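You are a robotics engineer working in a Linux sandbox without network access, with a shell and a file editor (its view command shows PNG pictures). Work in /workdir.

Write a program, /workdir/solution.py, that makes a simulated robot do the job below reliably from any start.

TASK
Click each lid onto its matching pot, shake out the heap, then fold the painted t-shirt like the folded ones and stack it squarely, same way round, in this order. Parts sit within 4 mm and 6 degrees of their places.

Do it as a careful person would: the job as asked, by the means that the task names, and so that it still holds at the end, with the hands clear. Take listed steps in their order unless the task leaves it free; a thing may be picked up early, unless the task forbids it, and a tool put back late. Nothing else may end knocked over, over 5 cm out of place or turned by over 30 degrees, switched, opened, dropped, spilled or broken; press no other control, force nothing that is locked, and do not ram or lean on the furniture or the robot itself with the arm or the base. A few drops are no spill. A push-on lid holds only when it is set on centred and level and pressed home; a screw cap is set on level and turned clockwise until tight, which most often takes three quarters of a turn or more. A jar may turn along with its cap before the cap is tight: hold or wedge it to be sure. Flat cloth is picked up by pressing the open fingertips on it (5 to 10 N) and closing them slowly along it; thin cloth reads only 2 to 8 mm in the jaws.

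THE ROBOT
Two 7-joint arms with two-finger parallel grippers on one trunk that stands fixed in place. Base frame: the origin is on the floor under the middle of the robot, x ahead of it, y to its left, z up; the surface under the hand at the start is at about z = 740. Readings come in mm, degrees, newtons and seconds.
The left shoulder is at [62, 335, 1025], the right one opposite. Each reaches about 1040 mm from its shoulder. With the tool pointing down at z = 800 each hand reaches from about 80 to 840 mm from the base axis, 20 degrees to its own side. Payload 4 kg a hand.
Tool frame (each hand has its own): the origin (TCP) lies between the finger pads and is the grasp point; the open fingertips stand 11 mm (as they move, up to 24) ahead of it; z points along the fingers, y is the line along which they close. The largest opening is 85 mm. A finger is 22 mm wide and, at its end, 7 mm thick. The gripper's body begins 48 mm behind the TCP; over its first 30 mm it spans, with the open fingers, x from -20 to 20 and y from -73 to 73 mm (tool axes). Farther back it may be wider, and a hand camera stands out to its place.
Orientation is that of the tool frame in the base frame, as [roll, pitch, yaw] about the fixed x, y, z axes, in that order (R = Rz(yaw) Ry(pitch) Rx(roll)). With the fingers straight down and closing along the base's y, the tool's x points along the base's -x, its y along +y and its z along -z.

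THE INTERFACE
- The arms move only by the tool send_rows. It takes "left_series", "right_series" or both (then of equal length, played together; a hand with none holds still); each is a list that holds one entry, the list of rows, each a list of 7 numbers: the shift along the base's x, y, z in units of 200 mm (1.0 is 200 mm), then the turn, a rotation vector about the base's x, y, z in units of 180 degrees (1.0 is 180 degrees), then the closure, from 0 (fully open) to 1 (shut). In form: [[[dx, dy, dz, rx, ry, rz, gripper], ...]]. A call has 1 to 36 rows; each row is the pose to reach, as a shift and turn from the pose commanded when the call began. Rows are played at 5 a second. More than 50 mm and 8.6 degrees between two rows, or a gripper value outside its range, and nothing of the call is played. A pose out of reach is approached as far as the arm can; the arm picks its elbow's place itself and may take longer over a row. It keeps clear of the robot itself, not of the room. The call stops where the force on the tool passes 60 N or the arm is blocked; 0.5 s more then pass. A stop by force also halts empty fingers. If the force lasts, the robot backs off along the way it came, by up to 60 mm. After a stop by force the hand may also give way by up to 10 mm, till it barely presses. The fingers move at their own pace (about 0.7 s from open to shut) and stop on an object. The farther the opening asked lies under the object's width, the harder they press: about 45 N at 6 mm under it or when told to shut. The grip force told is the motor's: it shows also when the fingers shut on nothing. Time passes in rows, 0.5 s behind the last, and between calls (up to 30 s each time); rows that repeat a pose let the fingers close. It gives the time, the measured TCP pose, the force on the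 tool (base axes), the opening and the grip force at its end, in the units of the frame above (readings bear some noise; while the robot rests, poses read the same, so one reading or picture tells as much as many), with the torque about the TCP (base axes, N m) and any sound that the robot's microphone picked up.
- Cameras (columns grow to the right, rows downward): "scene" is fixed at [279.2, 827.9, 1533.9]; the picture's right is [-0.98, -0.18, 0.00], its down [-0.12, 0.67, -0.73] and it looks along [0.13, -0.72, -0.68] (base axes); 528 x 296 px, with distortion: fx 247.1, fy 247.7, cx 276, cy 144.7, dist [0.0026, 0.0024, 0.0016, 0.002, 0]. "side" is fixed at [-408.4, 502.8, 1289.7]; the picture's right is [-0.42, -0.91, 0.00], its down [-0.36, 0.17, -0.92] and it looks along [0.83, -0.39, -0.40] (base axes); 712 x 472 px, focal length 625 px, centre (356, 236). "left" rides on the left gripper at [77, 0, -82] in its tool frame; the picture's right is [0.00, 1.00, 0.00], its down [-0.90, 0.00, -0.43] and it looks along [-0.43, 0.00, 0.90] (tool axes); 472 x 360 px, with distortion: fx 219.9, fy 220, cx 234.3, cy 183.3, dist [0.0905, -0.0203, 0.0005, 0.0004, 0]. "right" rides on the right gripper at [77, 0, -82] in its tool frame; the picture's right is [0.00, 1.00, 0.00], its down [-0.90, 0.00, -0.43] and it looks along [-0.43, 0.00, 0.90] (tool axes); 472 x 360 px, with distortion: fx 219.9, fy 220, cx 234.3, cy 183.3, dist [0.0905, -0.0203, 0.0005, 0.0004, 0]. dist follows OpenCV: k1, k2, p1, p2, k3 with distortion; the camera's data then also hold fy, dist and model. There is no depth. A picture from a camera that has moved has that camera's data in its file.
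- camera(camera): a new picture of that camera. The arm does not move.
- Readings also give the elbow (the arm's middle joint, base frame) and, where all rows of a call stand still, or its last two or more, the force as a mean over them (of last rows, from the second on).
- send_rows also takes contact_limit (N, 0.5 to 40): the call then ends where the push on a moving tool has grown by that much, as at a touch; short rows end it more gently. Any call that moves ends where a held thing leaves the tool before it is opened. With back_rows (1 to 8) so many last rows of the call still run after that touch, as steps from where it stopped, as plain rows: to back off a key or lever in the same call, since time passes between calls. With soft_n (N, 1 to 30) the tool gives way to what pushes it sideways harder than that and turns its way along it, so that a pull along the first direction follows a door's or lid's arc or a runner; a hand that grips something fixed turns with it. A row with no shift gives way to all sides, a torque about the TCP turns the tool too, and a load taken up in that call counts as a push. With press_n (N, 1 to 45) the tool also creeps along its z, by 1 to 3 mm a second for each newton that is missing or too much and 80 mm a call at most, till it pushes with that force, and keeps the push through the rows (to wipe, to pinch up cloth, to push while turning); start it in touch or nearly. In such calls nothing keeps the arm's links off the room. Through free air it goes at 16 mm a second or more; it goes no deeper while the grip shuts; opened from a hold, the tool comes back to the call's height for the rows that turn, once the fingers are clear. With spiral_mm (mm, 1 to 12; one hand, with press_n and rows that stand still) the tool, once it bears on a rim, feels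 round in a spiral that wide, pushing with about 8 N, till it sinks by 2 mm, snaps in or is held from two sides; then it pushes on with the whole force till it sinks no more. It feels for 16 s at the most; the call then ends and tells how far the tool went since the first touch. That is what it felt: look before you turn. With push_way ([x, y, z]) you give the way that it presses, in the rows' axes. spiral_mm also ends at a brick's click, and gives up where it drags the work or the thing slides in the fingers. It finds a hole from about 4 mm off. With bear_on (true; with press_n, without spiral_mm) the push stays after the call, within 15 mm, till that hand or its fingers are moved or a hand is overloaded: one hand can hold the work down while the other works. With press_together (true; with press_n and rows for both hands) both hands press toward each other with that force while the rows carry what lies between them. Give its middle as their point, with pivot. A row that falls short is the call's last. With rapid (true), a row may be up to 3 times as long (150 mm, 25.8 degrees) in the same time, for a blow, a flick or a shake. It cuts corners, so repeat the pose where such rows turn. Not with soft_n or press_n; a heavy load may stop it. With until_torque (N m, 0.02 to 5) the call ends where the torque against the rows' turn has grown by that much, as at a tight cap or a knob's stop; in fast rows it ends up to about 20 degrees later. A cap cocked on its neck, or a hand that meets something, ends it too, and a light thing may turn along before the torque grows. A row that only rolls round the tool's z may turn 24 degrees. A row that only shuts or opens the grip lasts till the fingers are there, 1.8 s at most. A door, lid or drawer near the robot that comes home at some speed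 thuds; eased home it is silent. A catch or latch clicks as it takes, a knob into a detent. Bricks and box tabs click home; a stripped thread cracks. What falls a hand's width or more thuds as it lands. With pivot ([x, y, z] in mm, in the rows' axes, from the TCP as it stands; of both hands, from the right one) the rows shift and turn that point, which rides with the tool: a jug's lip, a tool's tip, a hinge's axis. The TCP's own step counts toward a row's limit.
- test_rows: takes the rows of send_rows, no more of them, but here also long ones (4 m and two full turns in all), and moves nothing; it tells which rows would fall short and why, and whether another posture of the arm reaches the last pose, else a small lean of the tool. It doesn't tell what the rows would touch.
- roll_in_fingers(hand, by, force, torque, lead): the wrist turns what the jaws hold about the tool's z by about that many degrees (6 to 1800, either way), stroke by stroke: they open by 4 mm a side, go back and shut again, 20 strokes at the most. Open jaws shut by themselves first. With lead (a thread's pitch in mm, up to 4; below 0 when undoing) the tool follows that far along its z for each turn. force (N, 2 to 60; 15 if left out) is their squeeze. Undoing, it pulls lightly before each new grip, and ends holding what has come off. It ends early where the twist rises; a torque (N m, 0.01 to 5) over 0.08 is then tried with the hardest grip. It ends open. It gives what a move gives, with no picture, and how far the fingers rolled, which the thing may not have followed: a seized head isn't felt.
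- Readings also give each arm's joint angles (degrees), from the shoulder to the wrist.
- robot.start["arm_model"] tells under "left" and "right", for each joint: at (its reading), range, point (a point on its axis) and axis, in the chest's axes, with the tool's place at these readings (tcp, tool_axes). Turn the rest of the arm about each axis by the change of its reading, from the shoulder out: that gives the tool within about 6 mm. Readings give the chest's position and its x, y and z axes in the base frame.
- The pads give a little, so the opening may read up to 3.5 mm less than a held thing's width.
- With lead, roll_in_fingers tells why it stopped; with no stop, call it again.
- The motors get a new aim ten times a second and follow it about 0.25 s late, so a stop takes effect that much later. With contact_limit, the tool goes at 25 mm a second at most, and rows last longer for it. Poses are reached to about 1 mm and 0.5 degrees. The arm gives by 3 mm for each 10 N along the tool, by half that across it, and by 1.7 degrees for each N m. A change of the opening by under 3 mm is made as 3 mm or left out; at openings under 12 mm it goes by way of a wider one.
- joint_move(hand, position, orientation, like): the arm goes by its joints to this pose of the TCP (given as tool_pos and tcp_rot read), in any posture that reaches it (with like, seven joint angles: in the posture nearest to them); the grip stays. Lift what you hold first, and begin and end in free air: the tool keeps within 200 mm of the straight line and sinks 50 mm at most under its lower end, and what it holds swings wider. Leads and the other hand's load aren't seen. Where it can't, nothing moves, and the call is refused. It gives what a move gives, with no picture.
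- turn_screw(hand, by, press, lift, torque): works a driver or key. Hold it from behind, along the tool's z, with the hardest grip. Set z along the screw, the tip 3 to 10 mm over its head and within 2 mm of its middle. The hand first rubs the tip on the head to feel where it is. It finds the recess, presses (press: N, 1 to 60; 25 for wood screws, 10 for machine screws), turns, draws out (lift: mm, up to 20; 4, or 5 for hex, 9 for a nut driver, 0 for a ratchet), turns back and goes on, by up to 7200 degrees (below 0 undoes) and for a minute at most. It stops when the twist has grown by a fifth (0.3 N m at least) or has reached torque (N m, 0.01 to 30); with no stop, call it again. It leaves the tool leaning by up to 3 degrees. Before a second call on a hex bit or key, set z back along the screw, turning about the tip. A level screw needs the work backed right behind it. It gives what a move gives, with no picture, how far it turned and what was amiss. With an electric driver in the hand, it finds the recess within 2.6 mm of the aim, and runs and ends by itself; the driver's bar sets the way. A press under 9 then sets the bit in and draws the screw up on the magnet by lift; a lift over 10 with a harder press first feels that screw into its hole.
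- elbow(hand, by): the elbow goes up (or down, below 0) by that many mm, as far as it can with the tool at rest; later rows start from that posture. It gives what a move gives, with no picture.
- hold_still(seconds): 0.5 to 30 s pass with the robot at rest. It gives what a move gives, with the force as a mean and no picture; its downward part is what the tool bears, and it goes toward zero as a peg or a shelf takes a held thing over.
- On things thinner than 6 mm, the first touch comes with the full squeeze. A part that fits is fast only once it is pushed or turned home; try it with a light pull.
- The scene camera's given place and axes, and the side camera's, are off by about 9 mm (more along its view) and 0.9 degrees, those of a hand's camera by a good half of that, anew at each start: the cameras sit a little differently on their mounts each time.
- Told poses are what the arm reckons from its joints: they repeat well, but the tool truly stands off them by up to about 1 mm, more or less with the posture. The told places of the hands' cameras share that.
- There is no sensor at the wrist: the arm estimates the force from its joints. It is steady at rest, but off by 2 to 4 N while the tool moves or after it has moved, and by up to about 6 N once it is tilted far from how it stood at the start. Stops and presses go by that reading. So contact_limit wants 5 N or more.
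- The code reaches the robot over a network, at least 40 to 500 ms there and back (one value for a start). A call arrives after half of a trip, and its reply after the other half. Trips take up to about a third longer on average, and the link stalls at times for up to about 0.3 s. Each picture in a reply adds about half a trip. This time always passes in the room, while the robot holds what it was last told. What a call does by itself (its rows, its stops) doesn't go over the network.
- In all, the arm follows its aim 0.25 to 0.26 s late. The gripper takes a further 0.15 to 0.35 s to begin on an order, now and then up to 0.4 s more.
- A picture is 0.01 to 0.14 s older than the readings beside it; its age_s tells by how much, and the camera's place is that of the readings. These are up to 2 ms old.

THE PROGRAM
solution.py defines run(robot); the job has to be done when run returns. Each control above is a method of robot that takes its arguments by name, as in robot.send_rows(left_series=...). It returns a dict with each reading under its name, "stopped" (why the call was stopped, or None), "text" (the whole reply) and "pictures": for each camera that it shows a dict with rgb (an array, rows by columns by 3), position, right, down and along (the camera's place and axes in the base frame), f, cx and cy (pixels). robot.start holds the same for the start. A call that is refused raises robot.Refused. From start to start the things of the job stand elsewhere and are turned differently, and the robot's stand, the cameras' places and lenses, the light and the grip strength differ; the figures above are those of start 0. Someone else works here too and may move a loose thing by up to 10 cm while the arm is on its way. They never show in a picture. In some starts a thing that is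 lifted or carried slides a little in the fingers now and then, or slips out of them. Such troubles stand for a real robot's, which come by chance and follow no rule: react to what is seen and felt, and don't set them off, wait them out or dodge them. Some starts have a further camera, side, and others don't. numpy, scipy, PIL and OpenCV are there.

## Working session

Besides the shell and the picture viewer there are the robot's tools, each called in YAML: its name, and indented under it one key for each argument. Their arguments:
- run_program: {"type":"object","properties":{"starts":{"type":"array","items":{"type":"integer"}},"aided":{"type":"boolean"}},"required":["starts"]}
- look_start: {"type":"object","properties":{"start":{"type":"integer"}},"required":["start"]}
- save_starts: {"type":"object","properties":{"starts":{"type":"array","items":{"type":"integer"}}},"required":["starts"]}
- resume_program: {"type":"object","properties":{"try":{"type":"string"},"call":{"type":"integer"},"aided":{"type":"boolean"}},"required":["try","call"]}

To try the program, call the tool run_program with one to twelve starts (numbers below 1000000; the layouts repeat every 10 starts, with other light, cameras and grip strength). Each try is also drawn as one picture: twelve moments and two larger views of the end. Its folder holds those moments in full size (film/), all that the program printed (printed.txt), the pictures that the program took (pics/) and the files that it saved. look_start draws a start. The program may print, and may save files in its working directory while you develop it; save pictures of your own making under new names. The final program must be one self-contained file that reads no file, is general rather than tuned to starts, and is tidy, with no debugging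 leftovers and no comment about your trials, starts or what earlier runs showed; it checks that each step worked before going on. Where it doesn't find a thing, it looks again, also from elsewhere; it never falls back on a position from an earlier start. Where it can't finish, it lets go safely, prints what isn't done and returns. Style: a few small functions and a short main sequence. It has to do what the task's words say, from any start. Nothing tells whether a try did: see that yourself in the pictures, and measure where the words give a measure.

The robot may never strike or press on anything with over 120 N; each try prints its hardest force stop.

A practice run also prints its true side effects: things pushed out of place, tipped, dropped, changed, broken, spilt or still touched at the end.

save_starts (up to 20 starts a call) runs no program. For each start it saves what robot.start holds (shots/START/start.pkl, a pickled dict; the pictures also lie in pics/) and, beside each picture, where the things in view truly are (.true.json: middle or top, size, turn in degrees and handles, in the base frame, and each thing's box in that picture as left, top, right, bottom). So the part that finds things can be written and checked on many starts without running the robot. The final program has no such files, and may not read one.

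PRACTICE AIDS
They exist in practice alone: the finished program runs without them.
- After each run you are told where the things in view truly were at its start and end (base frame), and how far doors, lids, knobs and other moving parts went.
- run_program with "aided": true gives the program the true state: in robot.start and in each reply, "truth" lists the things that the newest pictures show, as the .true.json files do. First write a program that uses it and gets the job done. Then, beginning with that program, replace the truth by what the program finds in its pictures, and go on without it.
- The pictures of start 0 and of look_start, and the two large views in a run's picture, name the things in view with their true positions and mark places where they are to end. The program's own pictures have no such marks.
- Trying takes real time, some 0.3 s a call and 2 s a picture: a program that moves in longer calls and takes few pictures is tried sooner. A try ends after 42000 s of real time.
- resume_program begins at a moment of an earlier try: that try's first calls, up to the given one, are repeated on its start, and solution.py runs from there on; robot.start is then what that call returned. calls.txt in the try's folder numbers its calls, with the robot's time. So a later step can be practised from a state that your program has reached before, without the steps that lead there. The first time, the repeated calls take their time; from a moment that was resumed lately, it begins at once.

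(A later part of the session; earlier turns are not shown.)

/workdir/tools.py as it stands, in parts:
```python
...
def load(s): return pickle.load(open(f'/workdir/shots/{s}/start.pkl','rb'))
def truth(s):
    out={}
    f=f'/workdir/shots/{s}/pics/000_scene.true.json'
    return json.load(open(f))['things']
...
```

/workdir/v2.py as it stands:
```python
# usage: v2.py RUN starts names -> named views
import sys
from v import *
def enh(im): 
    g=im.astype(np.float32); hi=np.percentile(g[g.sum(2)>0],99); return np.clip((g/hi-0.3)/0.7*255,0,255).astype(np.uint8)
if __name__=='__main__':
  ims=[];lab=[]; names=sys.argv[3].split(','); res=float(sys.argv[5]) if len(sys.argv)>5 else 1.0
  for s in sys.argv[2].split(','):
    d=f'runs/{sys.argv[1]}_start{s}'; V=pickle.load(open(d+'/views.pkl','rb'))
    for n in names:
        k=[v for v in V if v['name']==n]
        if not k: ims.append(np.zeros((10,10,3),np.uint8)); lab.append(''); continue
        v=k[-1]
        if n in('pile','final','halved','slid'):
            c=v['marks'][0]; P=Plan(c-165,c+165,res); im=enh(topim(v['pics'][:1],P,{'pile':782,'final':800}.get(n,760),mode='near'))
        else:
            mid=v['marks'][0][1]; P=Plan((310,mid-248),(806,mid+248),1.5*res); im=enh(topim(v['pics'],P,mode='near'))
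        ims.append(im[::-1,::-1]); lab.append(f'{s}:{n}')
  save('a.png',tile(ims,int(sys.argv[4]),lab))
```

```bash
cd /workdir; for s in 64 66 69 70 71 72 73 78 82; do echo "== $s"; grep -E "^(variant|TROUBLE|fold|square|packet final|packet pile|print|flat)" runs/020_start$s/log.txt | cut -c1-260; done
```

```text
== 64
variant 0 ['redo']
packet pile 371.5 [ 420. -371.] -10.0 177 216 774.7 [-3. 77.]
flat? 8.2 [838. 111.] 8 332.0 19 [283.  95.]
flat? 3.1 [778.  15.] 0 444.0 -2 [182. 198.]
fold 543.5 [[-10, -6, -5, -3, -1, 0, 2, 3, 3, 4, 3, 5, 4, 3, 4, 3, 3, -1]] 4 447
print -3.983971917348736 242.7496840001889 1.0778318532612081
fold 565.7 [[1, 2, 1, 4, 5, 4, 4, 3, 4, 2, 2, 2, 3, 2, 0, -1, -3, -4], [4, 3, 2, 2, 2, 3, 2, 0, 2, 2, 2, 2, 4, 4, 6, 5, 4, 4]] -3 450
packet pile 579.9 [ 420. -372.] -9.5 175 213 777.2 [-1. 76.]
packet final 621.9 [ 424. -368.] -9.9 207 215 802.4 [-9. 84.]
square? [19.  5.] [-3.  5.] 25 [-100. -111.] [107. 104.]
TROUBLE the shirt is not to be seen
packet pile 715.5 [ 420. -372.] -9.5 176 216 775.3 [-1. 77.]
== 66
variant 2 ['redo']
packet pile 398.2 [ 466. -315.] -7.9 175 211 787.0 [-2. 76.]
TROUBLE a hand did not get where it was sent: stopped in row 4 (left hand): the held thing left the tool; the commanded pose is now the measured one 362.563513454708 {'left': array([ 6.20000000e+02,  1.51171362e+02,  1.27000000e+03, -1.19842941e+00,
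== 69
variant 0 ['fail yellow']
TROUBLE made to fail
packet pile 452.0 [ 389. -313.] -5.4 175 214 778.7 [-0. 77.]
flat? 9.3 [558. 225.] 102 200.0 64 [346.  44.]
flat? 3.1 [784.  28.] 0 446.0 -1 [202. 188.]
fold 733.1 [[-8, -8, -6, -7, -2, -5, -5, -6, -6, -6, -7, -7, -7, -8, -5, -6, -6, -9]] 9 452
print -10.669238298691734 244.29068513591903 -6.3699145121425715
fold 753.2 [[5, 7, 4, 6, 6, 3, 3, 0, 0, 0, -1, -3, -1, -2, -2, 0, 0, 0], [-1, 2, 2, 1, 1, 1, 1, 4, 4, 4, 3, 3, 3, 3, 3, 3, 3, 5]] 0 444
packet pile 766.6 [ 389. -313.] -5.4 175 214 778.6 [ 0. 76.]
packet final 806.7 [ 390. -319.] -4.1 178 209 802.6 [ 5. 83.]
square? [ 6. -1.] [-4.  6.] 24 [ -94. -106.] [ 84. 105.]
== 70
variant 3 ['redo']
TROUBLE the lid is not in the fingers
packet pile 427.8 [ 466. -258.] 21.3 179 214 777.3 [-3. 78.]
flat? 8.6 [814. 198.] 14 354.0 26 [255.  73.]
flat? 3.5 [788.  60.] 0 450.0 0 [195. 205.]
fold 568.2 [[-9, -9, -10, -10, -8, -8, -8, -8, -11, -8, -9, -9, -9, -12, -12, -9, -10, -10]] 6 451
print -10.848451139628366 241.93614229387086 -9.318125595503394
fold 590.5 [[5, 5, 5, 7, 7, 5, 4, 2, 2, 2, 2, 1, 1, 1, 1, 1, 1, -2], [5, 5, 3, 5, 6, 3, 4, 4, 4, 7, 7, 7, 7, 10, 10, 11, 11, 9]] -2 440
packet pile 603.1 [ 466. -258.] 21.8 179 214 777.6 [-2. 78.]
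packet final 642.1 [ 462. -250.] 20.7 193 209 804.7 [-17.  76.]
square? [15. -0.] [-4. -1.] 27 [ -88. -105.] [105. 107.]
TROUBLE the shirt is not to be seen
packet pile 713.7 [ 466. -258.] 21.0 179 213 777.2 [-3. 78.]
== 71
variant 2 []
packet pile 349.3 [ 450. -345.] 19.8 178 215 777.6 [ 0. 79.]
flat? 7.5 [847. -56.] 2 356.0 -11 [104. 309.]
flat? 2.6 [781.  14.] -1 445.0 -1 [202. 185.]
fold 485.4 [[-4, -5, -5, -3, 1, 3, 5, 4, 4, 3, 2, 2, 1, 1, 0, -1, -1, -2]] 5 451
print 1.2658013613548569 243.67315346047477 0.3832885844046301
fold 507.4 [[-4, -4, -5, -5, 1, 0, 2, 1, 0, -1, -1, -2, -3, -3, -2, -3, -3, -4], [6, 5, 5, 6, 6, 6, 5, 5, 6, 6, 5, 7, 7, 6, 6, 5, 5, 6]] -3 449
packet pile 520.5 [ 450. -345.] 19.3 177 213 778.9 [-1. 79.]
packet final 561.3 [ 455. -345.] 19.7 198 212 799.9 [ 0. 86.]
square? [12.  3.] [-2.  3.] 21 [-101. -110.] [ 97. 102.]
== 72
variant 3 ['blue']
packet pile 474.2 [ 417. -216.] -9.2 177 212 777.1 [-2. 76.]
flat? 8.2 [834. 163.] 2 360.0 18 [288.  90.]
flat? 3.2 [784.  79.] -1 445.0 0 [219. 173.]
fold 611.4 [[-12, -12, -10, -8, -3, -3, -3, -1, -1, -1, -4, -4, -5, -5, -5, -3, -3, -3]] 6 449
print -3.069272356818473 240.26077340071424 -4.442707571262532
fold 633.2 [[-2, 0, -1, -1, 0, 0, -1, -2, -2, -3, -3, -4, -4, -5, -3, -1, -2, 0], [9, 4, 4, 6, 5, 5, 5, 7, 7, 7, 7, 6, 8, 6, 8, 8, 10, 12]] -6 442
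packet pile 645.2 [ 417. -216.] -9.2 177 212 778.4 [-2. 76.]
packet final 687.2 [ 415. -222.] -9.7 204 207 806.1 [ 1. 84.]
square? [21. -1.] [-3.  9.] 28 [-109. -103.] [ 95. 105.]
TROUBLE a hand did not get where it was sent: stopped in row 5 (right hand): the arm was blocked (upper arm on something outside); the commanded pose is now the measured one 14.849579118614754 {'right': array([ 420., -300., 1120.,    0.,   10.,    0.,   85.])}
TROUBLE the shirt is not to be seen
packet pile 748.1 [ 417. -216.] -8.7 177 214 777.8 [-1. 76.]
== 73
variant 1 ['redo']
packet pile 449.3 [ 464. -335.] -4.6 177 214 778.4 [-2. 78.]
flat? 8.2 [836. 183.] 12 380.0 28 [252.  80.]
flat? 2.5 [785.  35.] 0 447.0 1 [196. 187.]
fold 611.3 [[-7, -7, -7, -7, -2, -4, -4, -9, -9, -8, -11, -11, -11, -10, -10, -10, -12, -12]] 4 451
print -11.424212367688927 243.9152458269594 -8.765509569274927
fold 637.9 [[1, 2, 2, 3, 8, 7, 5, 3, 3, 1, 2, 0, -2, -1, 2, 2, 1, 1], [10, 3, 4, 8, 8, 9, 8, 8, 7, 6, 6, 5, 8, 7, 7, 6, 4, 2]] 2 446
packet pile 656.3 [ 466. -334.] -4.8 177 212 780.0 [-2. 79.]
packet final 705.0 [ 470. -335.] 0.0 205 205 808.6 [-2. 83.]
square? [20.  5.] [-7. -1.] 29 [ -98. -111.] [108. 104.]
TROUBLE the shirt is not to be seen
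packet pile 789.0 [ 466. -334.] -4.4 176 212 780.1 [-3. 79.]
== 78
variant 2 ['redo']
packet pile 314.1 [ 494. -202.] 6.3 177 213 777.1 [-2. 77.]
flat? 3.0 [789.  96.] 1 447.0 -1 [198. 192.]
fold 475.5 [[-16, -16, -17, -14, -13, -13, -11, -11, -10, -8, -8, -9, -7, -7, -5, -3, -4, -4]] 3 450
print -7.855858390935953 243.1077144315709 -9.026757136689087
fold 496.5 [[7, 6, 5, 6, 5, 3, 3, 3, 4, 3, 3, 3, 2, 1, 1, 1, 1, 0], [1, 2, 1, 4, 5, 5, 4, 5, 5, 6, 6, 6, 7, 8, 8, 9, 10, 12]] -1 448
packet pile 509.0 [ 494. -202.] 6.3 176 213 777.9 [-2. 77.]
packet final 550.0 [ 495. -203.] 3.1 192 212 803.1 [-1. 88.]
square? [14.  5.] [ 5. 10.] 25 [-102. -111.] [ 90. 103.]
TROUBLE the shirt is not to be seen
packet pile 616.6 [ 494. -202.] 6.3 175 213 779.1 [-2. 76.]
TROUBLE the shirt is out of reach
TROUBLE a hand did not get where it was sent: stopped in row 9 (right hand): the arm was blocked; the commanded pose is now the measured one 43.215064192706066 {'right': array([834.14798766, 168.03593072, 812.38017031,  35.84407713,
flat? 8.8 [830.  25.] -10 349.0 -15 [ 96. 256.]
TROUBLE a hand did not get where it was sent: stopped in row 4 (right hand): the held thing left the tool; the commanded pose is now the measured one 364.6742488206757 {'left': array([ 6.20000000e+02,  2.21057400e+02,  1.27000000e+03, -2.41708408e-01,
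flat? 8.7 [585. -42.] -101 196.0 -61 [ 41. 334.]
flat? 3.8 [781.  72.] -2 440.0 -4 [173. 198.]
fold 915.7 [[-12, -10, -8, -7, -6, -5, -4, -4, -5, -4, -4, -5, -5, -5, -2, -4, -4, -4]] 10 444
print 3.851147292239027 238.05866163389098 -5.1208506649811785
fold 935.9 [[-5, -4, -2, -3, -3, -3, -4, -5, -6, -6, -7, -8, -7, -7, -9, -10, -10, -11], [1, 1, 4, 4, 3, 3, 3, 4, 4, 4, 4, 4, 5, 6, 7, 8, 9, 8]] -6 434
packet pile 949.2 [ 494. -201.] 6.2 178 213 776.7 [-3. 77.]
packet final 990.9 [ 496. -207.] 7.1 190 214 800.7 [ 8. 80.]
square? [10.  2.] [4. 2.] 24 [-100. -109.] [ 91. 107.]
== 82
variant 0 ['redo']
packet pile 411.0 [ 418. -215.] -8.4 175 213 780.8 [-1. 77.]
flat? 8.8 [572. 257.] 103 199.0 64 [337.  42.]
flat? 3.5 [785.  68.] -1 449.0 -2 [205. 200.]
fold 572.7 [[-9, -8, -8, -4, -2, -1, -1, 0, -3, 1, -4, -3, -3, -1, 0, -3, -4, -7]] 8 453
print -10.832636867935062 246.7136362025486 -3.111801775452843
fold 597.3 [[6, 5, 5, 6, 8, 7, 6, 5, 5, 3, 3, 1, 0, 0, 1, 0, -1, -2], [11, 8, 9, 11, 10, 10, 9, 11, 10, 12, 11, 13, 12, 12, 13, 13, 15, 14]] 0 447
packet pile 618.7 [ 419. -214.] -9.0 177 215 779.1 [-2. 78.]
packet final 664.2 [ 423. -210.] -9.3 196 218 802.7 [-14.  81.]
square? [14.  5.] [-7.  0.] 24 [ -94. -112.] [103. 106.]
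TROUBLE the shirt is not to be seen
packet pile 744.9 [ 418. -215.] -8.1 175 213 780.0 [ 0. 77.]
flat? 9.1 [472. 142.] 174 75.0 107 [305.  12.]
flat? 2.9 [783.  79.] -1 447.0 -1 [201. 204.]
fold 916.8 [[-10, -10, -8, -1, -1, -2, -2, -3, -3, -3, -4, -7, -7, -8, -8, -6, -6, -7]] 7 455
print -11.53915991359337 245.57893048579598 -5.316945523674455
fold 941.0 [[6, 5, 2, 4, 4, 4, 3, 3, 3, 2, 2, 2, 1, 1, 3, 3, 2, 2], [7, 4, 4, 4, 4, 4, 4, 4, 3, 3, 6, 6, 8, 5, 8, 8, 7, 10]] -2 444
packet pile 958.1 [ 418. -215.] -8.1 176 213 779.6 [-1. 77.]
packet final 1002.8 [ 421. -211.] -7.1 184 216 805.1 [-10.  84.]
square? [10.  5.] [-7.  4.] 25 [ -86. -112.] [ 97. 105.]
```

```bash
cd /workdir; cat vf.py; cat v3.py; cat vi.py; cat pst.py; cat chain.py
```

```text
# usage: vf.py RUN starts cols -> final stacks in the pile's frame, with the 189x229 rectangle and 15 mm margin
import sys,re
from v import *
from v2 import enh
ims=[];lab=[]
for s in sys.argv[2].split(','):
    d=f'runs/{sys.argv[1]}_start{s}'; V=pickle.load(open(d+'/views.pkl','rb'))
    k=[v for v in V if v['name']=='final']
    if not k: continue
    L=[l for l in open(d+'/log.txt') if l.startswith('packet pile')][-1]
    m=re.search(r'\[\s*([-\d.]+)\s+([-\d.]+)\s*\] ([-\d.]+)',L); fr=Frame([float(m[1]),float(m[2])],float(m[3]))
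    for pic in k[-1]['pics'][:int(sys.argv[4]) if len(sys.argv)>4 else 1]:
        g=np.arange(-150,150,0.8); uv=np.stack(np.meshgrid(-g,g),-1)
        P=np.dstack([fr.place(uv),np.full(uv.shape[:2],800.)]); q=project(pic,P.reshape(-1,3)).reshape(*uv.shape).astype(np.float32)
        im=enh(cv2.remap(pic['rgb'],q[...,0],q[...,1],cv2.INTER_CUBIC)).copy()
        for e,c in ((0,(255,0,0)),(15,(0,0,255))):
            cv2.rectangle(im,(int((150-94.5-e)/.8),int((150-114.5-e)/.8)),(int((150+94.5+e)/.8),int((150+114.5+e)/.8)),c,1)
        ims.append(im); lab.append(s)
save('a.png',tile(ims,int(sys.argv[3]),lab))
# usage: v3.py RUN start:idx,... -> top views with outline and marks
import sys
from v import *
from v2 import enh
ims=[];lab=[]
P=Plan((330,-330),(940,360),float(sys.argv[3]) if len(sys.argv)>3 else 3.0)
for it in sys.argv[2].split(','):
    s,r=it.split(':'); V=pickle.load(open(f'runs/{sys.argv[1]}_start{s}/views.pkl','rb')); a,b=(r.split('-')*2)[:2]
    for i in range(int(a),min(int(b)+1,len(V))):
        v=V[i]; im=enh(topim(v['pics'][-1:] if len(v['marks'])==1 else v['pics'],P,mode='near')); sh=np.unpackbits(v['shirt'])[:WORKTOP.xy[...,0].size].reshape(WORKTOP.xy.shape[:2])
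        for m in outline_of(sh)[::3]:
            q=((m-P.low)/P.step).round().astype(int); cv2.circle(im,(int(q[1]),int(q[0])),0,(0,0,255),-1)
        for m in v['marks']:
            q=((m-P.low)/P.step).round().astype(int); cv2.circle(im,(int(q[1]),int(q[0])),3,(255,0,0),-1)
        ims.append(im[::-1,::-1]); lab.append(f'{s}:{i}')
save('a.png',tile(ims,int(sys.argv[4]) if len(sys.argv)>4 else 4,lab))
# usage: vi.py RUN starts -> oblique close-ups of the stack
import sys
from v import *
from v2 import enh
ims=[];lab=[]
for s in sys.argv[2].split(','):
    d=f'runs/{sys.argv[1]}_start{s}'; V=pickle.load(open(d+'/views.pkl','rb'))
    k=[v for v in V if v['name']=='inspect']
    if not k: continue
    v=k[-1]
    for p in v['pics']:
        c=project(p,np.array([[*v['marks'][0],790.]]))[0].astype(int)
        im=p['rgb'][max(c[1]-60,0):c[1]+70,max(c[0]-125,0):c[0]+125]
        ims.append(cv2.resize(enh(im),None,fx=2,fy=2,interpolation=cv2.INTER_CUBIC)); lab.append(s)
save('a.png',tile(ims,int(sys.argv[3]) if len(sys.argv)>3 else 4,lab))
import glob,re,sys,numpy as np
rows=[]
for d in sorted(glob.glob('runs/01[1-9]_start*')):
    try: L=open(d+'/log.txt').read().splitlines()
    except: continue
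    for l in L:
        if l.startswith('pinch '):
            for m in re.finditer(r"\('(left|right)', (\[[^\]]*\]), (\[[^\]]*\]), ([-\d.]+), (\[[^\]]*\])\)",l):
                rows.append((d[5:],float(l.split()[1]),m[1],eval(m[2]),eval(m[3]),float(m[4]),eval(m[5])))
print(len(rows))
for r in rows:
    if r[5]<2.0: print(r)
F=np.array([r[6][2] for r in rows]); G=np.array([r[5] for r in rows])
for a,b in ((-9,2),(2,3),(3,4),(4,5),(5,6),(6,7),(7,8),(8,10),(10,30)):
    k=(F>=a)&(F<b); print(a,b,k.sum(),(G[k]<2).sum())
import glob,re,sys
for d in sorted(glob.glob('runs/01[1-9]_start*')+glob.glob('runs/02*_start*')):
    if len(sys.argv)>1 and not any(d[5:].startswith(a) for a in sys.argv[1:]): continue
    try: L=open(d+'/log.txt').read().splitlines()
    except: continue
    out=[];hem='';on=False
    for l in L:
        w=l.split()
        if not w: continue
        if w[0]=='span': out.append('S%d'%float(w[1]))
        elif w[0]=='hem': hem='h%s@%s'%(w[1],w[-1])
        elif w[0]=='view':
            try: out.append('[%dk %s %s]'%(float(w[3])/1000,'U' if float(w[2])>1200 else 'D',hem))
            except: out.append('[?]')
            hem=''
        elif w[0]=='fold': out.append('fold')
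        elif w[0]=='square?': out.append('STACK')
        elif w[0]=='TROUBLE': out.append('T!')
        elif w[0]=='act': out.append(w[1])
    print(d[5:].replace('_start',':'),' '.join(out))
```

```bash
cd /workdir; python vf.py 020 64,69,70,71,72,73,78,82 4; echo done
```

```text
done
```

View /workdir/tmp/a.png

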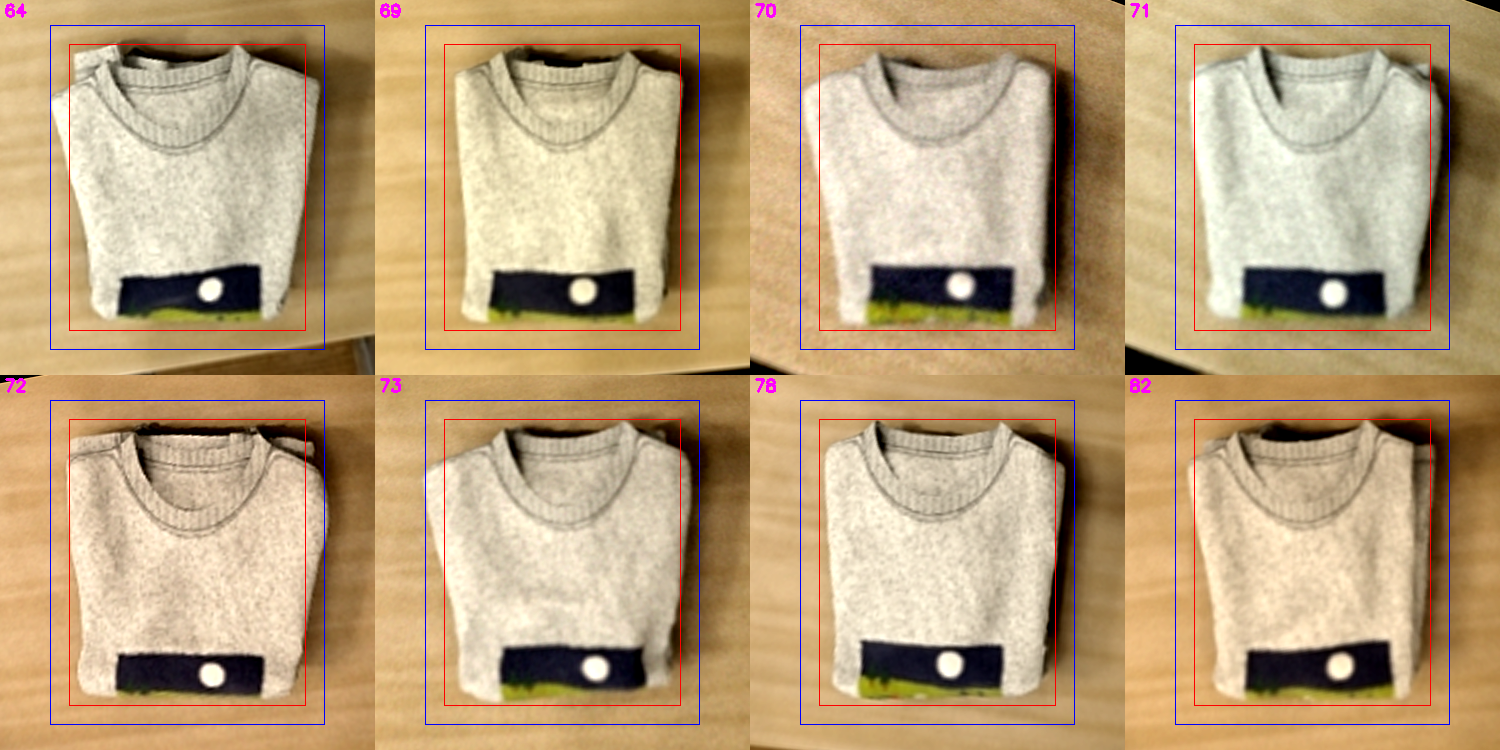

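```bash
cd /workdir; for s in 64 69 70 71 72 73 78 82; do echo "== $s"; for t in $(grep "packet final" runs/020_start$s/log.txt | awk '{print $3}'); do awk -v t=$t '$1>=t-1 && $1<t+3' runs/020_start$s/truth.txt | head -1 | cut -c1-330; done; done; python vi.py 020 64,69,70,71,72,73,78,82 4
```

```text
== 64
621.9 {'name': 'painted t-shirt', 'centre': [417.0, -376.0, 795.0], 'corners': [[308.0, -434.0, 787.0], [487.0, -491.0, 798.0], [540.0, -300.0, 786.0], [336.0, -281.0, 795.0]], 'top_z': 820.0, 'own_corners': [[544.0, -335.0, 799.0], [500.0, -419.0, 799.0], [434.0, -414.0, 801.0], [460.0, -385.0, 792.0]], 'lies_open': 0.27, 'neck
== 69
806.7 {'name': 'painted t-shirt', 'centre': [382.0, -316.0, 796.0], 'corners': [[275.0, -371.0, 789.0], [468.0, -416.0, 805.0], [489.0, -238.0, 792.0], [296.0, -227.0, 799.0]], 'top_z': 822.0, 'own_corners': [[492.0, -295.0, 789.0], [485.0, -347.0, 788.0], [400.0, -357.0, 816.0], [399.0, -323.0, 789.0]], 'lies_open': 0.25, 'neck
== 70
642.1 {'name': 'painted t-shirt', 'centre': [460.0, -258.0, 795.0], 'corners': [[337.0, -226.0, 792.0], [396.0, -369.0, 800.0], [585.0, -309.0, 800.0], [510.0, -131.0, 788.0]], 'top_z': 820.0, 'own_corners': [[538.0, -177.0, 789.0], [550.0, -258.0, 801.0], [503.0, -240.0, 809.0], [503.0, -245.0, 786.0]], 'lies_open': 0.27, 'neck
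== 71
561.3 {'name': 'painted t-shirt', 'centre': [449.0, -346.0, 794.0], 'corners': [[326.0, -303.0, 794.0], [385.0, -453.0, 785.0], [574.0, -400.0, 793.0], [507.0, -215.0, 777.0]], 'top_z': 820.0, 'own_corners': [[533.0, -258.0, 790.0], [554.0, -348.0, 794.0], [479.0, -316.0, 793.0], [498.0, -361.0, 803.0]], 'lies_open': 0.27, 'neck
== 72
687.2 {'name': 'painted t-shirt', 'centre': [408.0, -218.0, 793.0], 'corners': [[297.0, -280.0, 792.0], [498.0, -329.0, 784.0], [529.0, -132.0, 785.0], [325.0, -116.0, 795.0]], 'top_z': 815.0, 'own_corners': [[529.0, -176.0, 793.0], [512.0, -275.0, 792.0], [469.0, -217.0, 790.0], [440.0, -257.0, 797.0]], 'lies_open': 0.29, 'neck
== 73
705.0 {'name': 'painted t-shirt', 'centre': [463.0, -332.0, 795.0], 'corners': [[369.0, -242.0, 786.0], [360.0, -410.0, 791.0], [564.0, -421.0, 796.0], [547.0, -231.0, 802.0]], 'top_z': 817.0, 'own_corners': [[557.0, -293.0, 787.0], [566.0, -393.0, 783.0], [533.0, -319.0, 789.0], [519.0, -354.0, 805.0]], 'lies_open': 0.27, 'neck
== 78
550.0 {'name': 'painted t-shirt', 'centre': [489.0, -204.0, 796.0], 'corners': [[386.0, -133.0, 793.0], [396.0, -286.0, 794.0], [593.0, -290.0, 781.0], [589.0, -94.0, 786.0]], 'top_z': 822.0, 'own_corners': [[603.0, -135.0, 789.0], [590.0, -233.0, 794.0], [550.0, -189.0, 787.0], [516.0, -214.0, 792.0]], 'lies_open': 0.26, 'neck'
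990.9 {'name': 'painted t-shirt', 'centre': [489.0, -206.0, 795.0], 'corners': [[383.0, -134.0, 798.0], [396.0, -286.0, 789.0], [590.0, -286.0, 786.0], [579.0, -103.0, 795.0]], 'top_z': 818.0, 'own_corners': [[572.0, -165.0, 799.0], [595.0, -242.0, 788.0], [543.0, -165.0, 799.0], [522.0, -246.0, 795.0]], 'lies_open': 0.26, 'neck
== 82
664.2 {'name': 'painted t-shirt', 'centre': [415.0, -216.0, 795.0], 'corners': [[303.0, -278.0, 801.0], [491.0, -330.0, 791.0], [531.0, -137.0, 787.0], [324.0, -130.0, 796.0]], 'top_z': 819.0, 'own_corners': [[532.0, -179.0, 794.0], [507.0, -263.0, 791.0], [440.0, -238.0, 804.0], [452.0, -204.0, 790.0]], 'lies_open': 0.27, 'neck
1002.8 {'name': 'painted t-shirt', 'centre': [412.0, -216.0, 794.0], 'corners': [[300.0, -275.0, 798.0], [498.0, -323.0, 790.0], [528.0, -140.0, 793.0], [323.0, -130.0, 794.0]], 'top_z': 819.0, 'own_corners': [[527.0, -183.0, 796.0], [514.0, -259.0, 791.0], [443.0, -229.0, 806.0], [436.0, -241.0, 796.0]], 'lies_open': 0.26, 'nec
```

View /workdir/tmp/a.png

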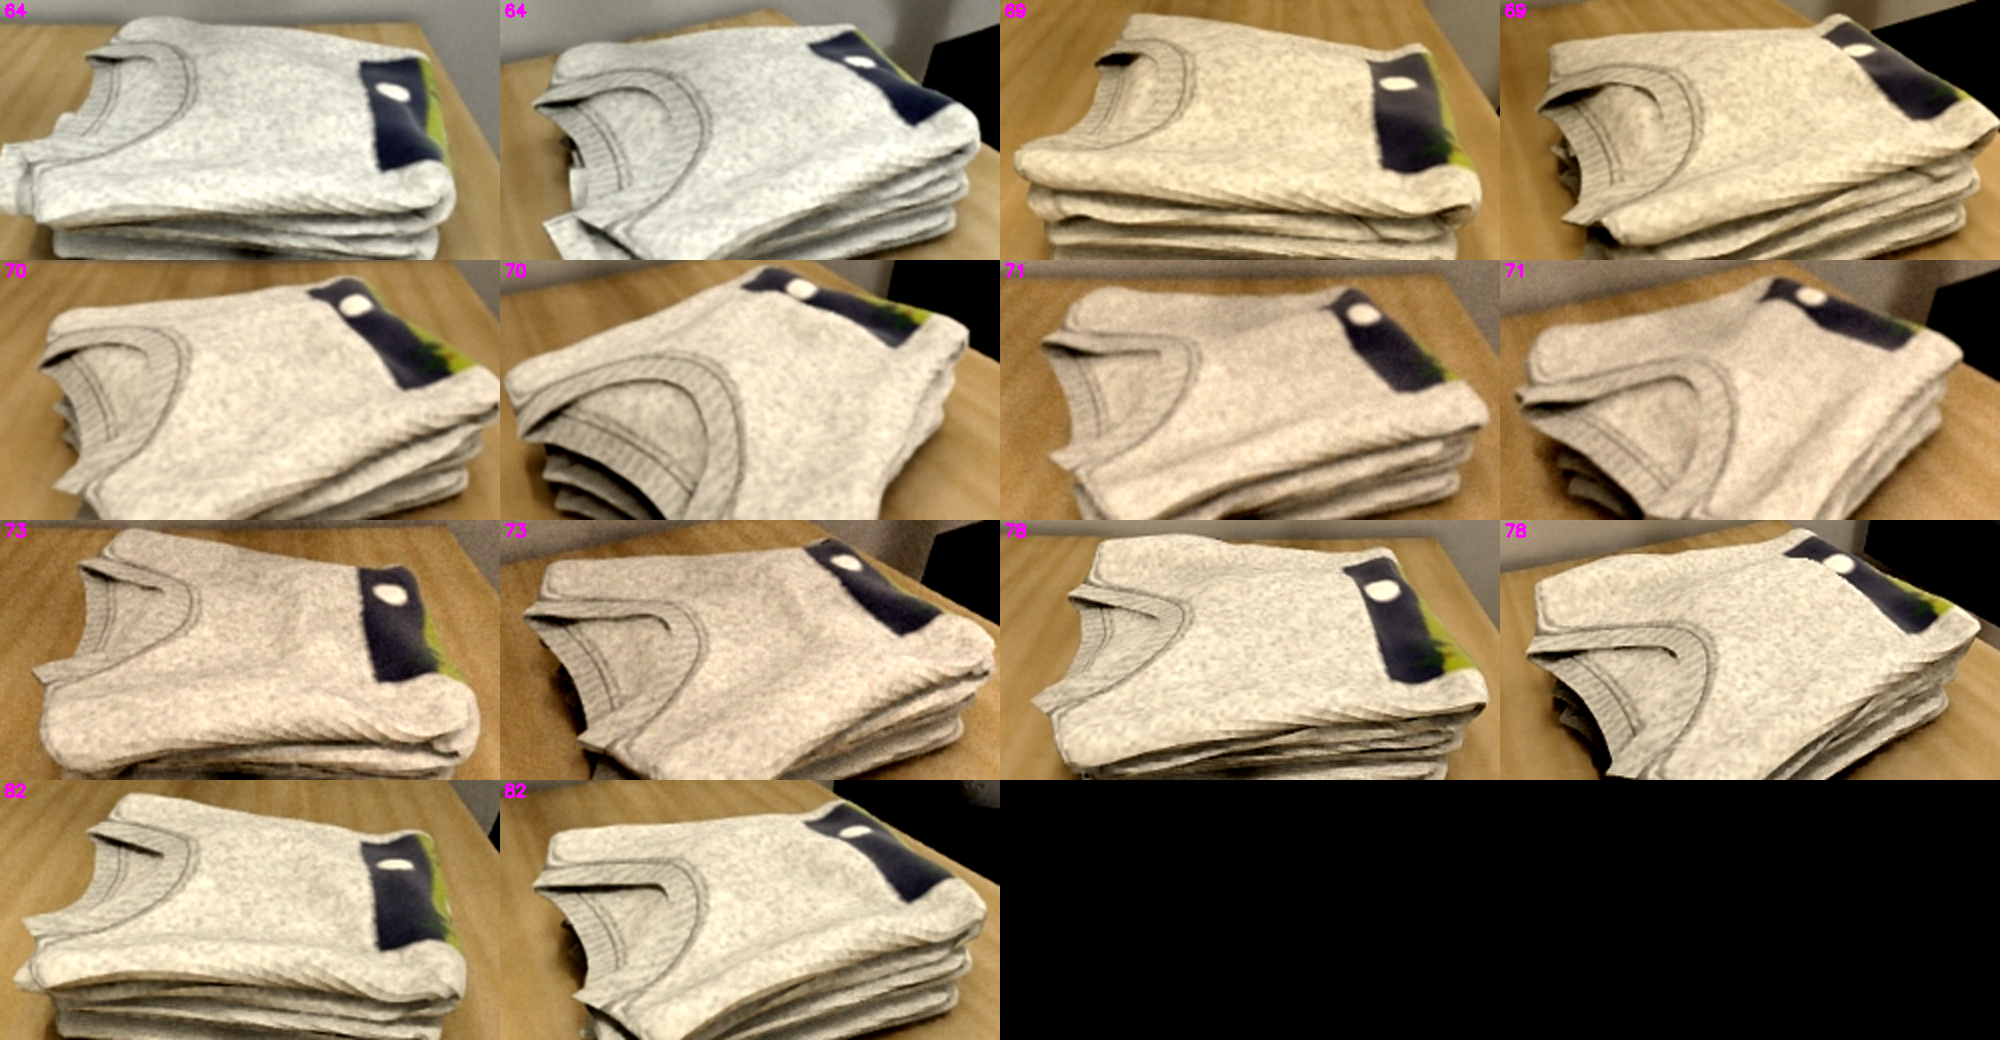

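```bash
cd /workdir; ls shots/64 shots/64/pics; python - <<'E'
import json,glob
for f in glob.glob('shots/64/pics/*scene*.true.json'):
    for t in json.load(open(f)): print(t)
E
awk '$1>=621 && $1<623' runs/020_start64/truth.txt | head -1; ls runs/020_start64; cat runs/020_start64/printed.txt | tail -20
```

```text
shots/64:
pics
start.pkl

shots/64/pics:
000_left.json
000_left.png
000_left.true.json
000_right.json
000_right.png
000_right.true.json
000_scene.json
000_scene.png
000_scene.true.json
000_side.json
000_side.png
000_side.true.json
time_s
things
621.9 {'name': 'painted t-shirt', 'centre': [417.0, -376.0, 795.0], 'corners': [[308.0, -434.0, 787.0], [487.0, -491.0, 798.0], [540.0, -300.0, 786.0], [336.0, -281.0, 795.0]], 'top_z': 820.0, 'own_corners': [[544.0, -335.0, 799.0], [500.0, -419.0, 799.0], [434.0, -414.0, 801.0], [460.0, -385.0, 792.0]], 'lies_open': 0.27, 'neck': [516.0, -377.0, 797.0]}
calls.txt
film
film.png
log.txt
pics
printed.txt
solution.py
truth.txt
views.pkl
Not done: folding and stacking the shirt, as .
```

```bash
cd /workdir; python - <<'E'
import json,glob
for t in json.load(open('shots/64/pics/000_scene.true.json'))['things']: print(t)
E
cat > tc.py <<'E'
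# true corners of the stacked shirt in the true pile frame
import json,sys,glob,re,numpy as np
for d in sorted(glob.glob(f'runs/{sys.argv[1]}_start*')):
    s=d.split('start')[1]
    try:
        T=[(float(l.split(' ',1)[0]),eval(l.split(' ',1)[1])) for l in open(d+'/truth.txt')]
    except Exception as e: continue
    things=json.load(open(f'shots/{s}/pics/000_scene.true.json'))['things']
    L=open(d+'/log.txt').read().splitlines()
    for i,l in enumerate(L):
        if l.startswith('packet final'):
            t=float(l.split()[2]); th=[x for tt,x in T if t-1<=tt<t+3]
            if not th: continue
            th=th[0]
            P=[x for x in L[:i] if x.startswith('packet pile')][-1]
            m=re.search(r'\[\s*([-\d.]+)\s+([-\d.]+)\s*\] ([-\d.]+)',P); b=np.radians(float(m[3]))
            pile=[x for x in things if 'folded' in x['name'] or 'pile' in x['name']]
            c=np.array(max(pile,key=lambda x:x['centre'][2])['centre'][:2])
            up=np.array([np.cos(b),np.sin(b)]); ac=np.array([-up[1],up[0]])
            loc=lambda p:((np.array(p)[...,:2]-c)@np.array([ac,up]).T).round().astype(int).tolist()
            C=sorted(loc(th['corners']),key=lambda p:(p[1]>0,p[0]))
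            print(s,L[0],'seen pile at',loc([float(m[1]),float(m[2])]),'corners',C,'w fold',C[1][0]-C[0][0],'w top',C[3][0]-C[2][0],'centre',loc(th['centre']),'neck',loc(th['neck']),'own',loc(th['own_corners']),'top',th['top_z'],th['lies_open'])
E
python tc.py 020; python tc.py 016
```

```text
{'name': 'fabric paint set', 'centre': [431.0, 342.0, 766.0], 'size': [50.0, 200.0, 43.0], 'yaw': 69.0, 'tilt': 5, 'foot_top_z': [740.0, 793.0], 'box': [279, 216, 335, 235]}
{'name': 'red pot lid', 'centre': [414.0, 469.0, 752.0], 'size': [39.0, 38.0, 12.0], 'yaw': -22.0, 'tilt': 0, 'foot_top_z': [746.0, 758.0], 'box': [318, 251, 330, 264]}
{'name': 'blue pot lid', 'centre': [555.0, 448.0, 751.0], 'size': [39.0, 38.0, 12.0], 'yaw': -12.0, 'tilt': 15, 'foot_top_z': [739.0, 763.0], 'box': [276, 256, 288, 269]}
{'name': 'yellow pot lid', 'centre': [310.0, 443.0, 752.0], 'size': [39.0, 38.0, 12.0], 'yaw': -111.0, 'tilt': 0, 'foot_top_z': [746.0, 758.0], 'box': [342, 237, 354, 249]}
{'name': 'painted t-shirt', 'centre': [789.0, -467.0, 772.0], 'corners': [[671.0, -515.0, 748.0], [745.0, -566.0, 742.0], [888.0, -396.0, 743.0], [839.0, -366.0, 744.0]], 'top_z': 851.0, 'own_corners': [[784.0, -387.0, 741.0], [792.0, -460.0, 741.0], [690.0, -516.0, 741.0], [865.0, -412.0, 741.0]], 'lies_open': 0.21, 'neck': [766.0, -551.0, 745.0], 'box': [167, 84, 208, 120]}
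{'name': 'paint set board', 'centre': [420.0, 408.0, 743.0], 'size': [150.0, 260.0, 6.0], 'yaw': -88.0, 'tilt': 0, 'foot_top_z': [740.0, 746.0], 'box': [273, 214, 359, 275]}
{'name': 'folded t-shirt', 'centre': [421.0, -374.0, 771.0], 'size': [189.0, 229.0, 21.0], 'yaw': -100.0, 'tilt': 0, 'foot_top_z': [761.0, 782.0], 'box': [239, 85, 279, 112]}
64 variant 0 ['redo'] seen pile at [2, -1] corners [[-78, -102], [78, -99], [-105, 84], [93, 105]] w fold 156 w top 198 centre [-3, -4] neck [13, 94] own [[59, 115], [-31, 85], [-37, 19], [-4, 40]] top 820.0 0.27
69 variant 0 ['fail yellow'] seen pile at [-1, -1] corners [[-70, -109], [76, -102], [-96, 87], [83, 92]] w fold 146 w top 179 centre [-5, -8] neck [-2, 96] own [[27, 100], [-26, 98], [-44, 14], [-10, 10]] top 822.0 0.25
70 variant 3 ['redo'] seen pile at [2, 0] corners [[-75, -106], [80, -108], [-89, 91], [104, 88]] w fold 155 w top 193 centre [4, -6] neck [-1, 95] own [[51, 97], [-29, 78], [5, 41], [1, 39]] top 820.0 0.27Traceback (most recent call last):
  File "/workdir/tc.py", line 18, in <module>
    c=np.array(max(pile,key=lambda x:x['centre'][2])['centre'][:2])
               ~~~^^^^^^^^^^^^^^^^^^^^^^^^^^^^^^^^^^
ValueError: max() iterable argument is empty
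Traceback (most recent call last):
  File "/workdir/tc.py", line 18, in <module>
    c=np.array(max(pile,key=lambda x:x['centre'][2])['centre'][:2])
               ~~~^^^^^^^^^^^^^^^^^^^^^^^^^^^^^^^^^^
ValueError: max() iterable argument is empty
```

```bash
cd /workdir; python - <<'E'
s=open('tc.py').read()
s=s.replace("things=json.load(open(f'shots/{s}/pics/000_scene.true.json'))['things']","things=[x for f in glob.glob(f'shots/{s}/pics/*.true.json') for x in json.load(open(f))['things']]")
s=s.replace("c=np.array(max(pile,key=lambda x:x['centre'][2])['centre'][:2])","c=np.array(max(pile,key=lambda x:x['centre'][2])['centre'][:2]) if pile else np.array([float(m[1]),float(m[2])])")
s=s.replace("print(s,L[0],","F=eval(re.search(r'(\\[\\[.*\\]\\])',[x for x in L[:i] if x.startswith('fold')][-1])[1]); W=np.array(F[1])-np.array(F[0])\n            print(s,L[0][:9],'strip+',W[:2].mean(),W[8:10].mean(),W[-2:].mean(),")
open('tc.py','w').write(s)
E
python tc.py 020; python tc.py 016; diff tmp/src_016/i_fold.py src/i_fold.py | head -90
```

```text
64 variant 0 strip+ 2.0 -1.0 7.5 seen pile at [2, -1] corners [[-78, -102], [78, -99], [-105, 84], [93, 105]] w fold 156 w top 198 centre [-3, -4] neck [13, 94] own [[59, 115], [-31, 85], [-37, 19], [-4, 40]] top 820.0 0.27
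69 variant 0 strip+ -5.5 4.0 4.0 seen pile at [-1, -1] corners [[-70, -109], [76, -102], [-96, 87], [83, 92]] w fold 146 w top 179 centre [-5, -8] neck [-2, 96] own [[27, 100], [-26, 98], [-44, 14], [-10, 10]] top 822.0 0.25
70 variant 3 strip+ 0.0 3.5 10.5 seen pile at [2, 0] corners [[-75, -106], [80, -108], [-89, 91], [104, 88]] w fold 155 w top 193 centre [4, -6] neck [-1, 95] own [[51, 97], [-29, 78], [5, 41], [1, 39]] top 820.0 0.27
71 variant 2 strip+ 9.5 6.5 9.0 seen pile at [0, 0] corners [[-80, -97], [81, -103], [-93, 99], [104, 97]] w fold 161 w top 197 centre [-1, -1] neck [-9, 104] own [[55, 107], [-37, 97], [18, 37], [-31, 40]] top 820.0 0.27
72 variant 3 strip+ 7.5 9.5 12.0 seen pile at [1, -1] corners [[-82, -109], [85, -108], [-98, 97], [102, 96]] w fold 167 w top 200 centre [-3, -10] neck [-4, 90] own [[58, 103], [-42, 102], [8, 50], [-36, 28]] top 815.0 0.29
73 variant 1 strip+ 5.0 4.5 2.0 seen pile at [1, 2] corners [[-83, -97], [85, -102], [-77, 107], [111, 74]] w fold 168 w top 188 centre [3, -1] neck [-1, 101] own [[50, 89], [-49, 106], [22, 67], [-14, 56]] top 817.0 0.27
78 variant 2 strip+ -5.0 2.0 10.5 seen pile at [2, -1] corners [[-71, -107], [83, -101], [-96, 88], [99, 106]] w fold 154 w top 195 centre [1, -6] neck [11, 102] own [[57, 115], [-39, 91], [9, 56], [-12, 20]] top 822.0 0.26
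78 variant 2 strip+ 5.5 10.0 19.0 seen pile at [3, -1] corners [[-71, -107], [82, -104], [-92, 86], [91, 94]] w fold 153 w top 183 centre [-1, -6] neck [1, 102] own [[30, 81], [-49, 95], [34, 52], [-45, 22]] top 818.0 0.26
82 variant 0 strip+ 4.0 7.0 16.0 seen pile at [3, 1] corners [[-78, -104], [71, -106], [-100, 90], [97, 99]] w fold 149 w top 197 centre [1, -3] neck [9, 100] own [[55, 107], [-32, 95], [-17, 25], [18, 32]] top 819.0 0.27
82 variant 0 strip+ 0.0 0.5 6.5 seen pile at [2, 0] corners [[-74, -109], [73, -106], [-94, 94], [92, 98]] w fold 147 w top 186 centre [0, -6] neck [7, 97] own [[49, 103], [-28, 101], [-8, 26], [-21, 21]] top 819.0 0.26
53 variant 1 strip+ 0.5 -0.5 5.0 seen pile at [0, 0] corners [[-71, -99], [77, -101], [-99, 92], [93, 106]] w fold 148 w top 192 centre [-1, 0] neck [13, 101] own [[60, 113], [-23, 102], [-6, 29], [5, 22]] top 821.0 0.27
54 variant 1 strip+ 12.0 0.0 7.5 seen pile at [0, 0] corners [[-82, -100], [83, -102], [-106, 74], [106, 88]] w fold 165 w top 212 centre [-1, -6] neck [22, 103] own [[10, 91], [-22, 80], [-4, 53], [-39, 48]] top 817.0 0.28
55 variant 3 strip+ -13.0 -9.0 -7.5 seen pile at [0, 0] corners [[-73, -98], [69, -99], [-103, 88], [77, 98]] w fold 142 w top 180 centre [-4, -2] neck [-16, 102] own [[9, 103], [-9, 107], [54, 59], [-53, 17]] top 815.0 0.24
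56 variant 1 strip+ -12.0 -9.0 -2.0 seen pile at [2, 0] corners [[-70, -101], [80, -91], [-100, 89], [72, 106]] w fold 150 w top 172 centre [-1, 1] neck [-3, 101] own [[22, 110], [-28, 101], [36, 55], [-44, 49]] top 817.0 0.25
60 variant 1 strip+ -14.5 -6.5 0.5 seen pile at [1, 0] corners [[-77, -99], [81, -98], [-97, 103], [89, 101]] w fold 158 w top 186 centre [2, 2] neck [-10, 110] own [[34, 88], [-17, 104], [47, 49], [-49, 49]] top 814.0 0.26
61 variant 2 strip+ 11.5 6.0 6.5 seen pile at [3, 1] corners [[-80, -100], [81, -101], [-91, 93], [103, 84]] w fold 161 w top 194 centre [-2, -4] neck [-3, 104] own [[31, 97], [-41, 100], [-21, 27], [-4, 44]] top 822.0 0.28
7,8c7,8
<     """How far from the middle line the sides are folded at these rows; less at the hem, which spreads as it hangs."""
<     return pile.width / 2 - np.interp(rows, TUCK_ROWS, (0, (5, 13)[VARIANT & 1]))
---
>     """How far from the middle line the sides are folded at these rows; the strip's ends spread again as they hang."""
>     return pile.width / 2 - np.interp(rows, TUCK_ROWS, ((7, 9), (4, 7))[VARIANT & 1])
15c15,16
<     pinch(arms, {LEFT: pinch_pose(LEFT, near, frame.bearing, 20), RIGHT: pinch_pose(RIGHT, far, frame.bearing)}, inward)
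---
>     skew = np.clip((far[1] - 40) / 4, 0, 25)  # keeps the right elbow away from the left wrist
>     pinch(arms, {LEFT: pinch_pose(LEFT, near, frame.bearing, 20), RIGHT: pinch_pose(RIGHT, far, frame.bearing + skew)}, inward)
19c20,21
<         arms.move({hand: [but(p, by=(*(along * inward), up)) for along, up in stages] for hand, p in held.items()}, step=step)
---
>         arms.move({hand: [but(p, by=(*(along * inward), up), lean=p[4:6] - [0, up / 10 * (hand == LEFT)]) for along, up in stages]
>                    for hand, p in held.items()}, step=step)
21c23,24
<     swing([(15, 25), (1.15 * height, height)], 30)
---
>     reach = height - (5, 20)[VARIANT >> 1 & 1] * (side > 0)
>     swing([(15, 25), (reach, height)], 30)
24c27
<     swing([(1.15 * height, height), (22, 22), (-4, 9)], [20, 20, 10])
---
>     swing([(reach, height), (16, 22), (-4, 9)], [20, 20, 10])
29c32
<     """Check the folded sides; returns the frame that lies along them."""
---
>     """Check the folded sides; returns the frame that lies along them, and the cloth's mask."""
42c45
<     return Frame(frame.place((shift, top)), frame.bearing - np.degrees(np.arctan(slope)))
---
>     return Frame(frame.place((shift, top)), frame.bearing - np.degrees(np.arctan(slope))), shirt
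45c48
< def halve_onto_pile(arms, frame, pile):
---
> def halve_onto_pile(arms, frame, strip, pile):
48,49c51,52
<     grips = {hand: frame.place((SIDE[hand] * (fold_line(pile, line) - 13), line)) for hand in HANDS}
<     pinch(arms, {hand: pinch_pose(hand, grip, frame.bearing + 90 * SIDE[hand], -24 * (hand == LEFT), gap=OPEN) for hand, grip in grips.items()}, frame.up, 9)
---
>     grips = {hand: frame.place((SIDE[hand] * (half_widths(strip, frame, SIDE[hand], [line])[0] - 14), line)) for hand in HANDS}
>     pinch(arms, {hand: pinch_pose(hand, grip, frame.bearing + 90 * SIDE[hand], -24 * (hand == LEFT), gap=OPEN) for hand, grip in grips.items()}, frame.up, (9, 10, 10))
52c55
<     rise, hangs, drag = pile.top - TABLE + 12, line - OPEN / 2 - 5, (1.15, 1.4)[VARIANT >> 1 & 1]
---
>     rise, hangs, drag = pile.top - TABLE + 12, line - OPEN / 2 - 5, 1.3
75c78
<     return True
---
>     return beyond.max() < 19 and np.abs(off).max() < 20 and 8 < stack.top - pile.top < 45 and not redo_once()
79c82
<     """Pinch the shirt where it lies on the pile and lift it."""
---
>     """Pinch the shirt where it lies on the pile, and leave it in the middle of the table."""
81c84,86
<     pinch(arms, {RIGHT: pinch_pose(RIGHT, bench.pile.frame.place((0, -50)), 0, z=bench.pile.top + 35)}, wait=14)
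---
>     pinch(arms, {RIGHT: pinch_pose(RIGHT, bench.pile.frame.place((0, -40)), 0, z=bench.pile.top + 35, gap=60)}, wait=24)
>     clear_hands(arms, (600, bench.middle))
>     bench.find_pile(arms)
85c90
<     """Fold the flat shirt into a strip as wide as the pile; returns the strip's frame."""
---
>     """Fold the flat shirt into a strip as wide as the pile; returns the strip's frame and mask."""
89,90c94,95
<         frame = along_folds(arms, bench, frame, sides)
<     return frame
---
>         frame, strip = along_folds(arms, bench, frame, sides)
>     return frame, strip
94,103c99,102
<     """Spread, fold and stack the shirt; after a mishap, begin again from where it lies or is held."""
<     for _ in range(6):
<         with suppress(Trouble):
<             strip = fold_sides(arms, bench, spread_shirt(arms, bench))
<             bench.find_pile(arms)
<             with suppress(Trouble):
<                 halve_onto_pile(arms, strip, bench.pile)
<                 if lies_squarely(arms, bench.pile):
<                     return
<             if not arms.holders():
---
>     """Spread, fold and stack the shirt; after a mishap, begin again."""
>     for attempt in range(6):
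>         try:
>             if attempt and not bench.shows_shirt(arms):
105,106c104,110
<         if len(arms.holders()) == 2:
<             put_down(arms)
```

```bash
cd /workdir; python v3.py 020 65:1-14,67:1-16 3.0 8; grep -v -E "^(elbow|raised|pinch|shaken|laid|short|unwound)" runs/020_start65/log.txt | cut -c1-150 | tail -32
```

```text
set [1.4 0.3 6.1] [-1.6, -0.6, 10.2] []
stayed blue True 0 False [580.2 405.7 794.2] [ 0.4 -0.1  0.8] [-2.1  1.2]
sits [1.  0.  6.8] [2.9 2.2]
press 18 [-0.4  0.1 -7.2] [-5.4, 0.5, 18.2] ['heard: snap']
        -2.1496689 ,   1.23692049,   0.        ])}
stayed blue True 0 False [580.2 405.5 793.3] [-0.1 -0.2 -0.9] [-2.2  1.2]
sits [ 0.9 -0.2  5.9] [2.9 2.2]
packet pile 384.4 [ 476. -360.] -4.4 174 212 784.0 [-1. 76.]
bench 30.0 -627.5
view 394.7 3543.75 32881.25
span 347.98484162388456
stretch 175.28526749273598 [np.float64(217.6), np.float64(-156.6)] True [[-1.0, -1.4, 1.2], [0.3, -0.3, 2.7]]
hem 2.4 [599. 245.] 100
view 466.3 0.0 106875.0
stretch 188.66067422756657 [np.float64(233.3), np.float64(-174.1)] True [[-1.2, -1.2, 0.1], [0.0, 3.9, 0.8]]
hem 11.3 [999.  56.] 12
view 502.9 0.0 83350.0
stretch 178.59794231737385 [np.float64(227.0), np.float64(-168.1)] True [[-1.4, -2.5, -1.8], [0.5, 4.5, 0.8]]
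hem 2.5 [962.  73.] 11
view 539.8 0.0 92900.0
hem 3.3 [775.  32.] 1
view 576.8 0.0 133981.25
        2.05065944e+01,  6.70659830e-02,  3.60000000e+01])}
stretch 186.71511722407482 [np.float64(236.2), np.float64(-176.4)] True [[0.3, 1.0, 0.1], [-0.7, 0.6, 0.0]]
hem 7.3 [901. 247.] 54
view 648.5 1750.0 81687.5
stretch 175.4047462299695 [np.float64(209.0), np.float64(-147.8)] True [[-0.6, -3.3, -0.6], [-0.8, 2.4, 2.3]]
view 687.3 1681.25 58418.75
span 442.15011025668645
stretch 213.6062089453394 [np.float64(278.1), np.float64(-219.0)] False [[-0.1, -1.3, -1.4], [1.3, 3.9, 1.9]]
hem 9.6 [925. -41.] -10
view 792.2 0.0 113512.5
```

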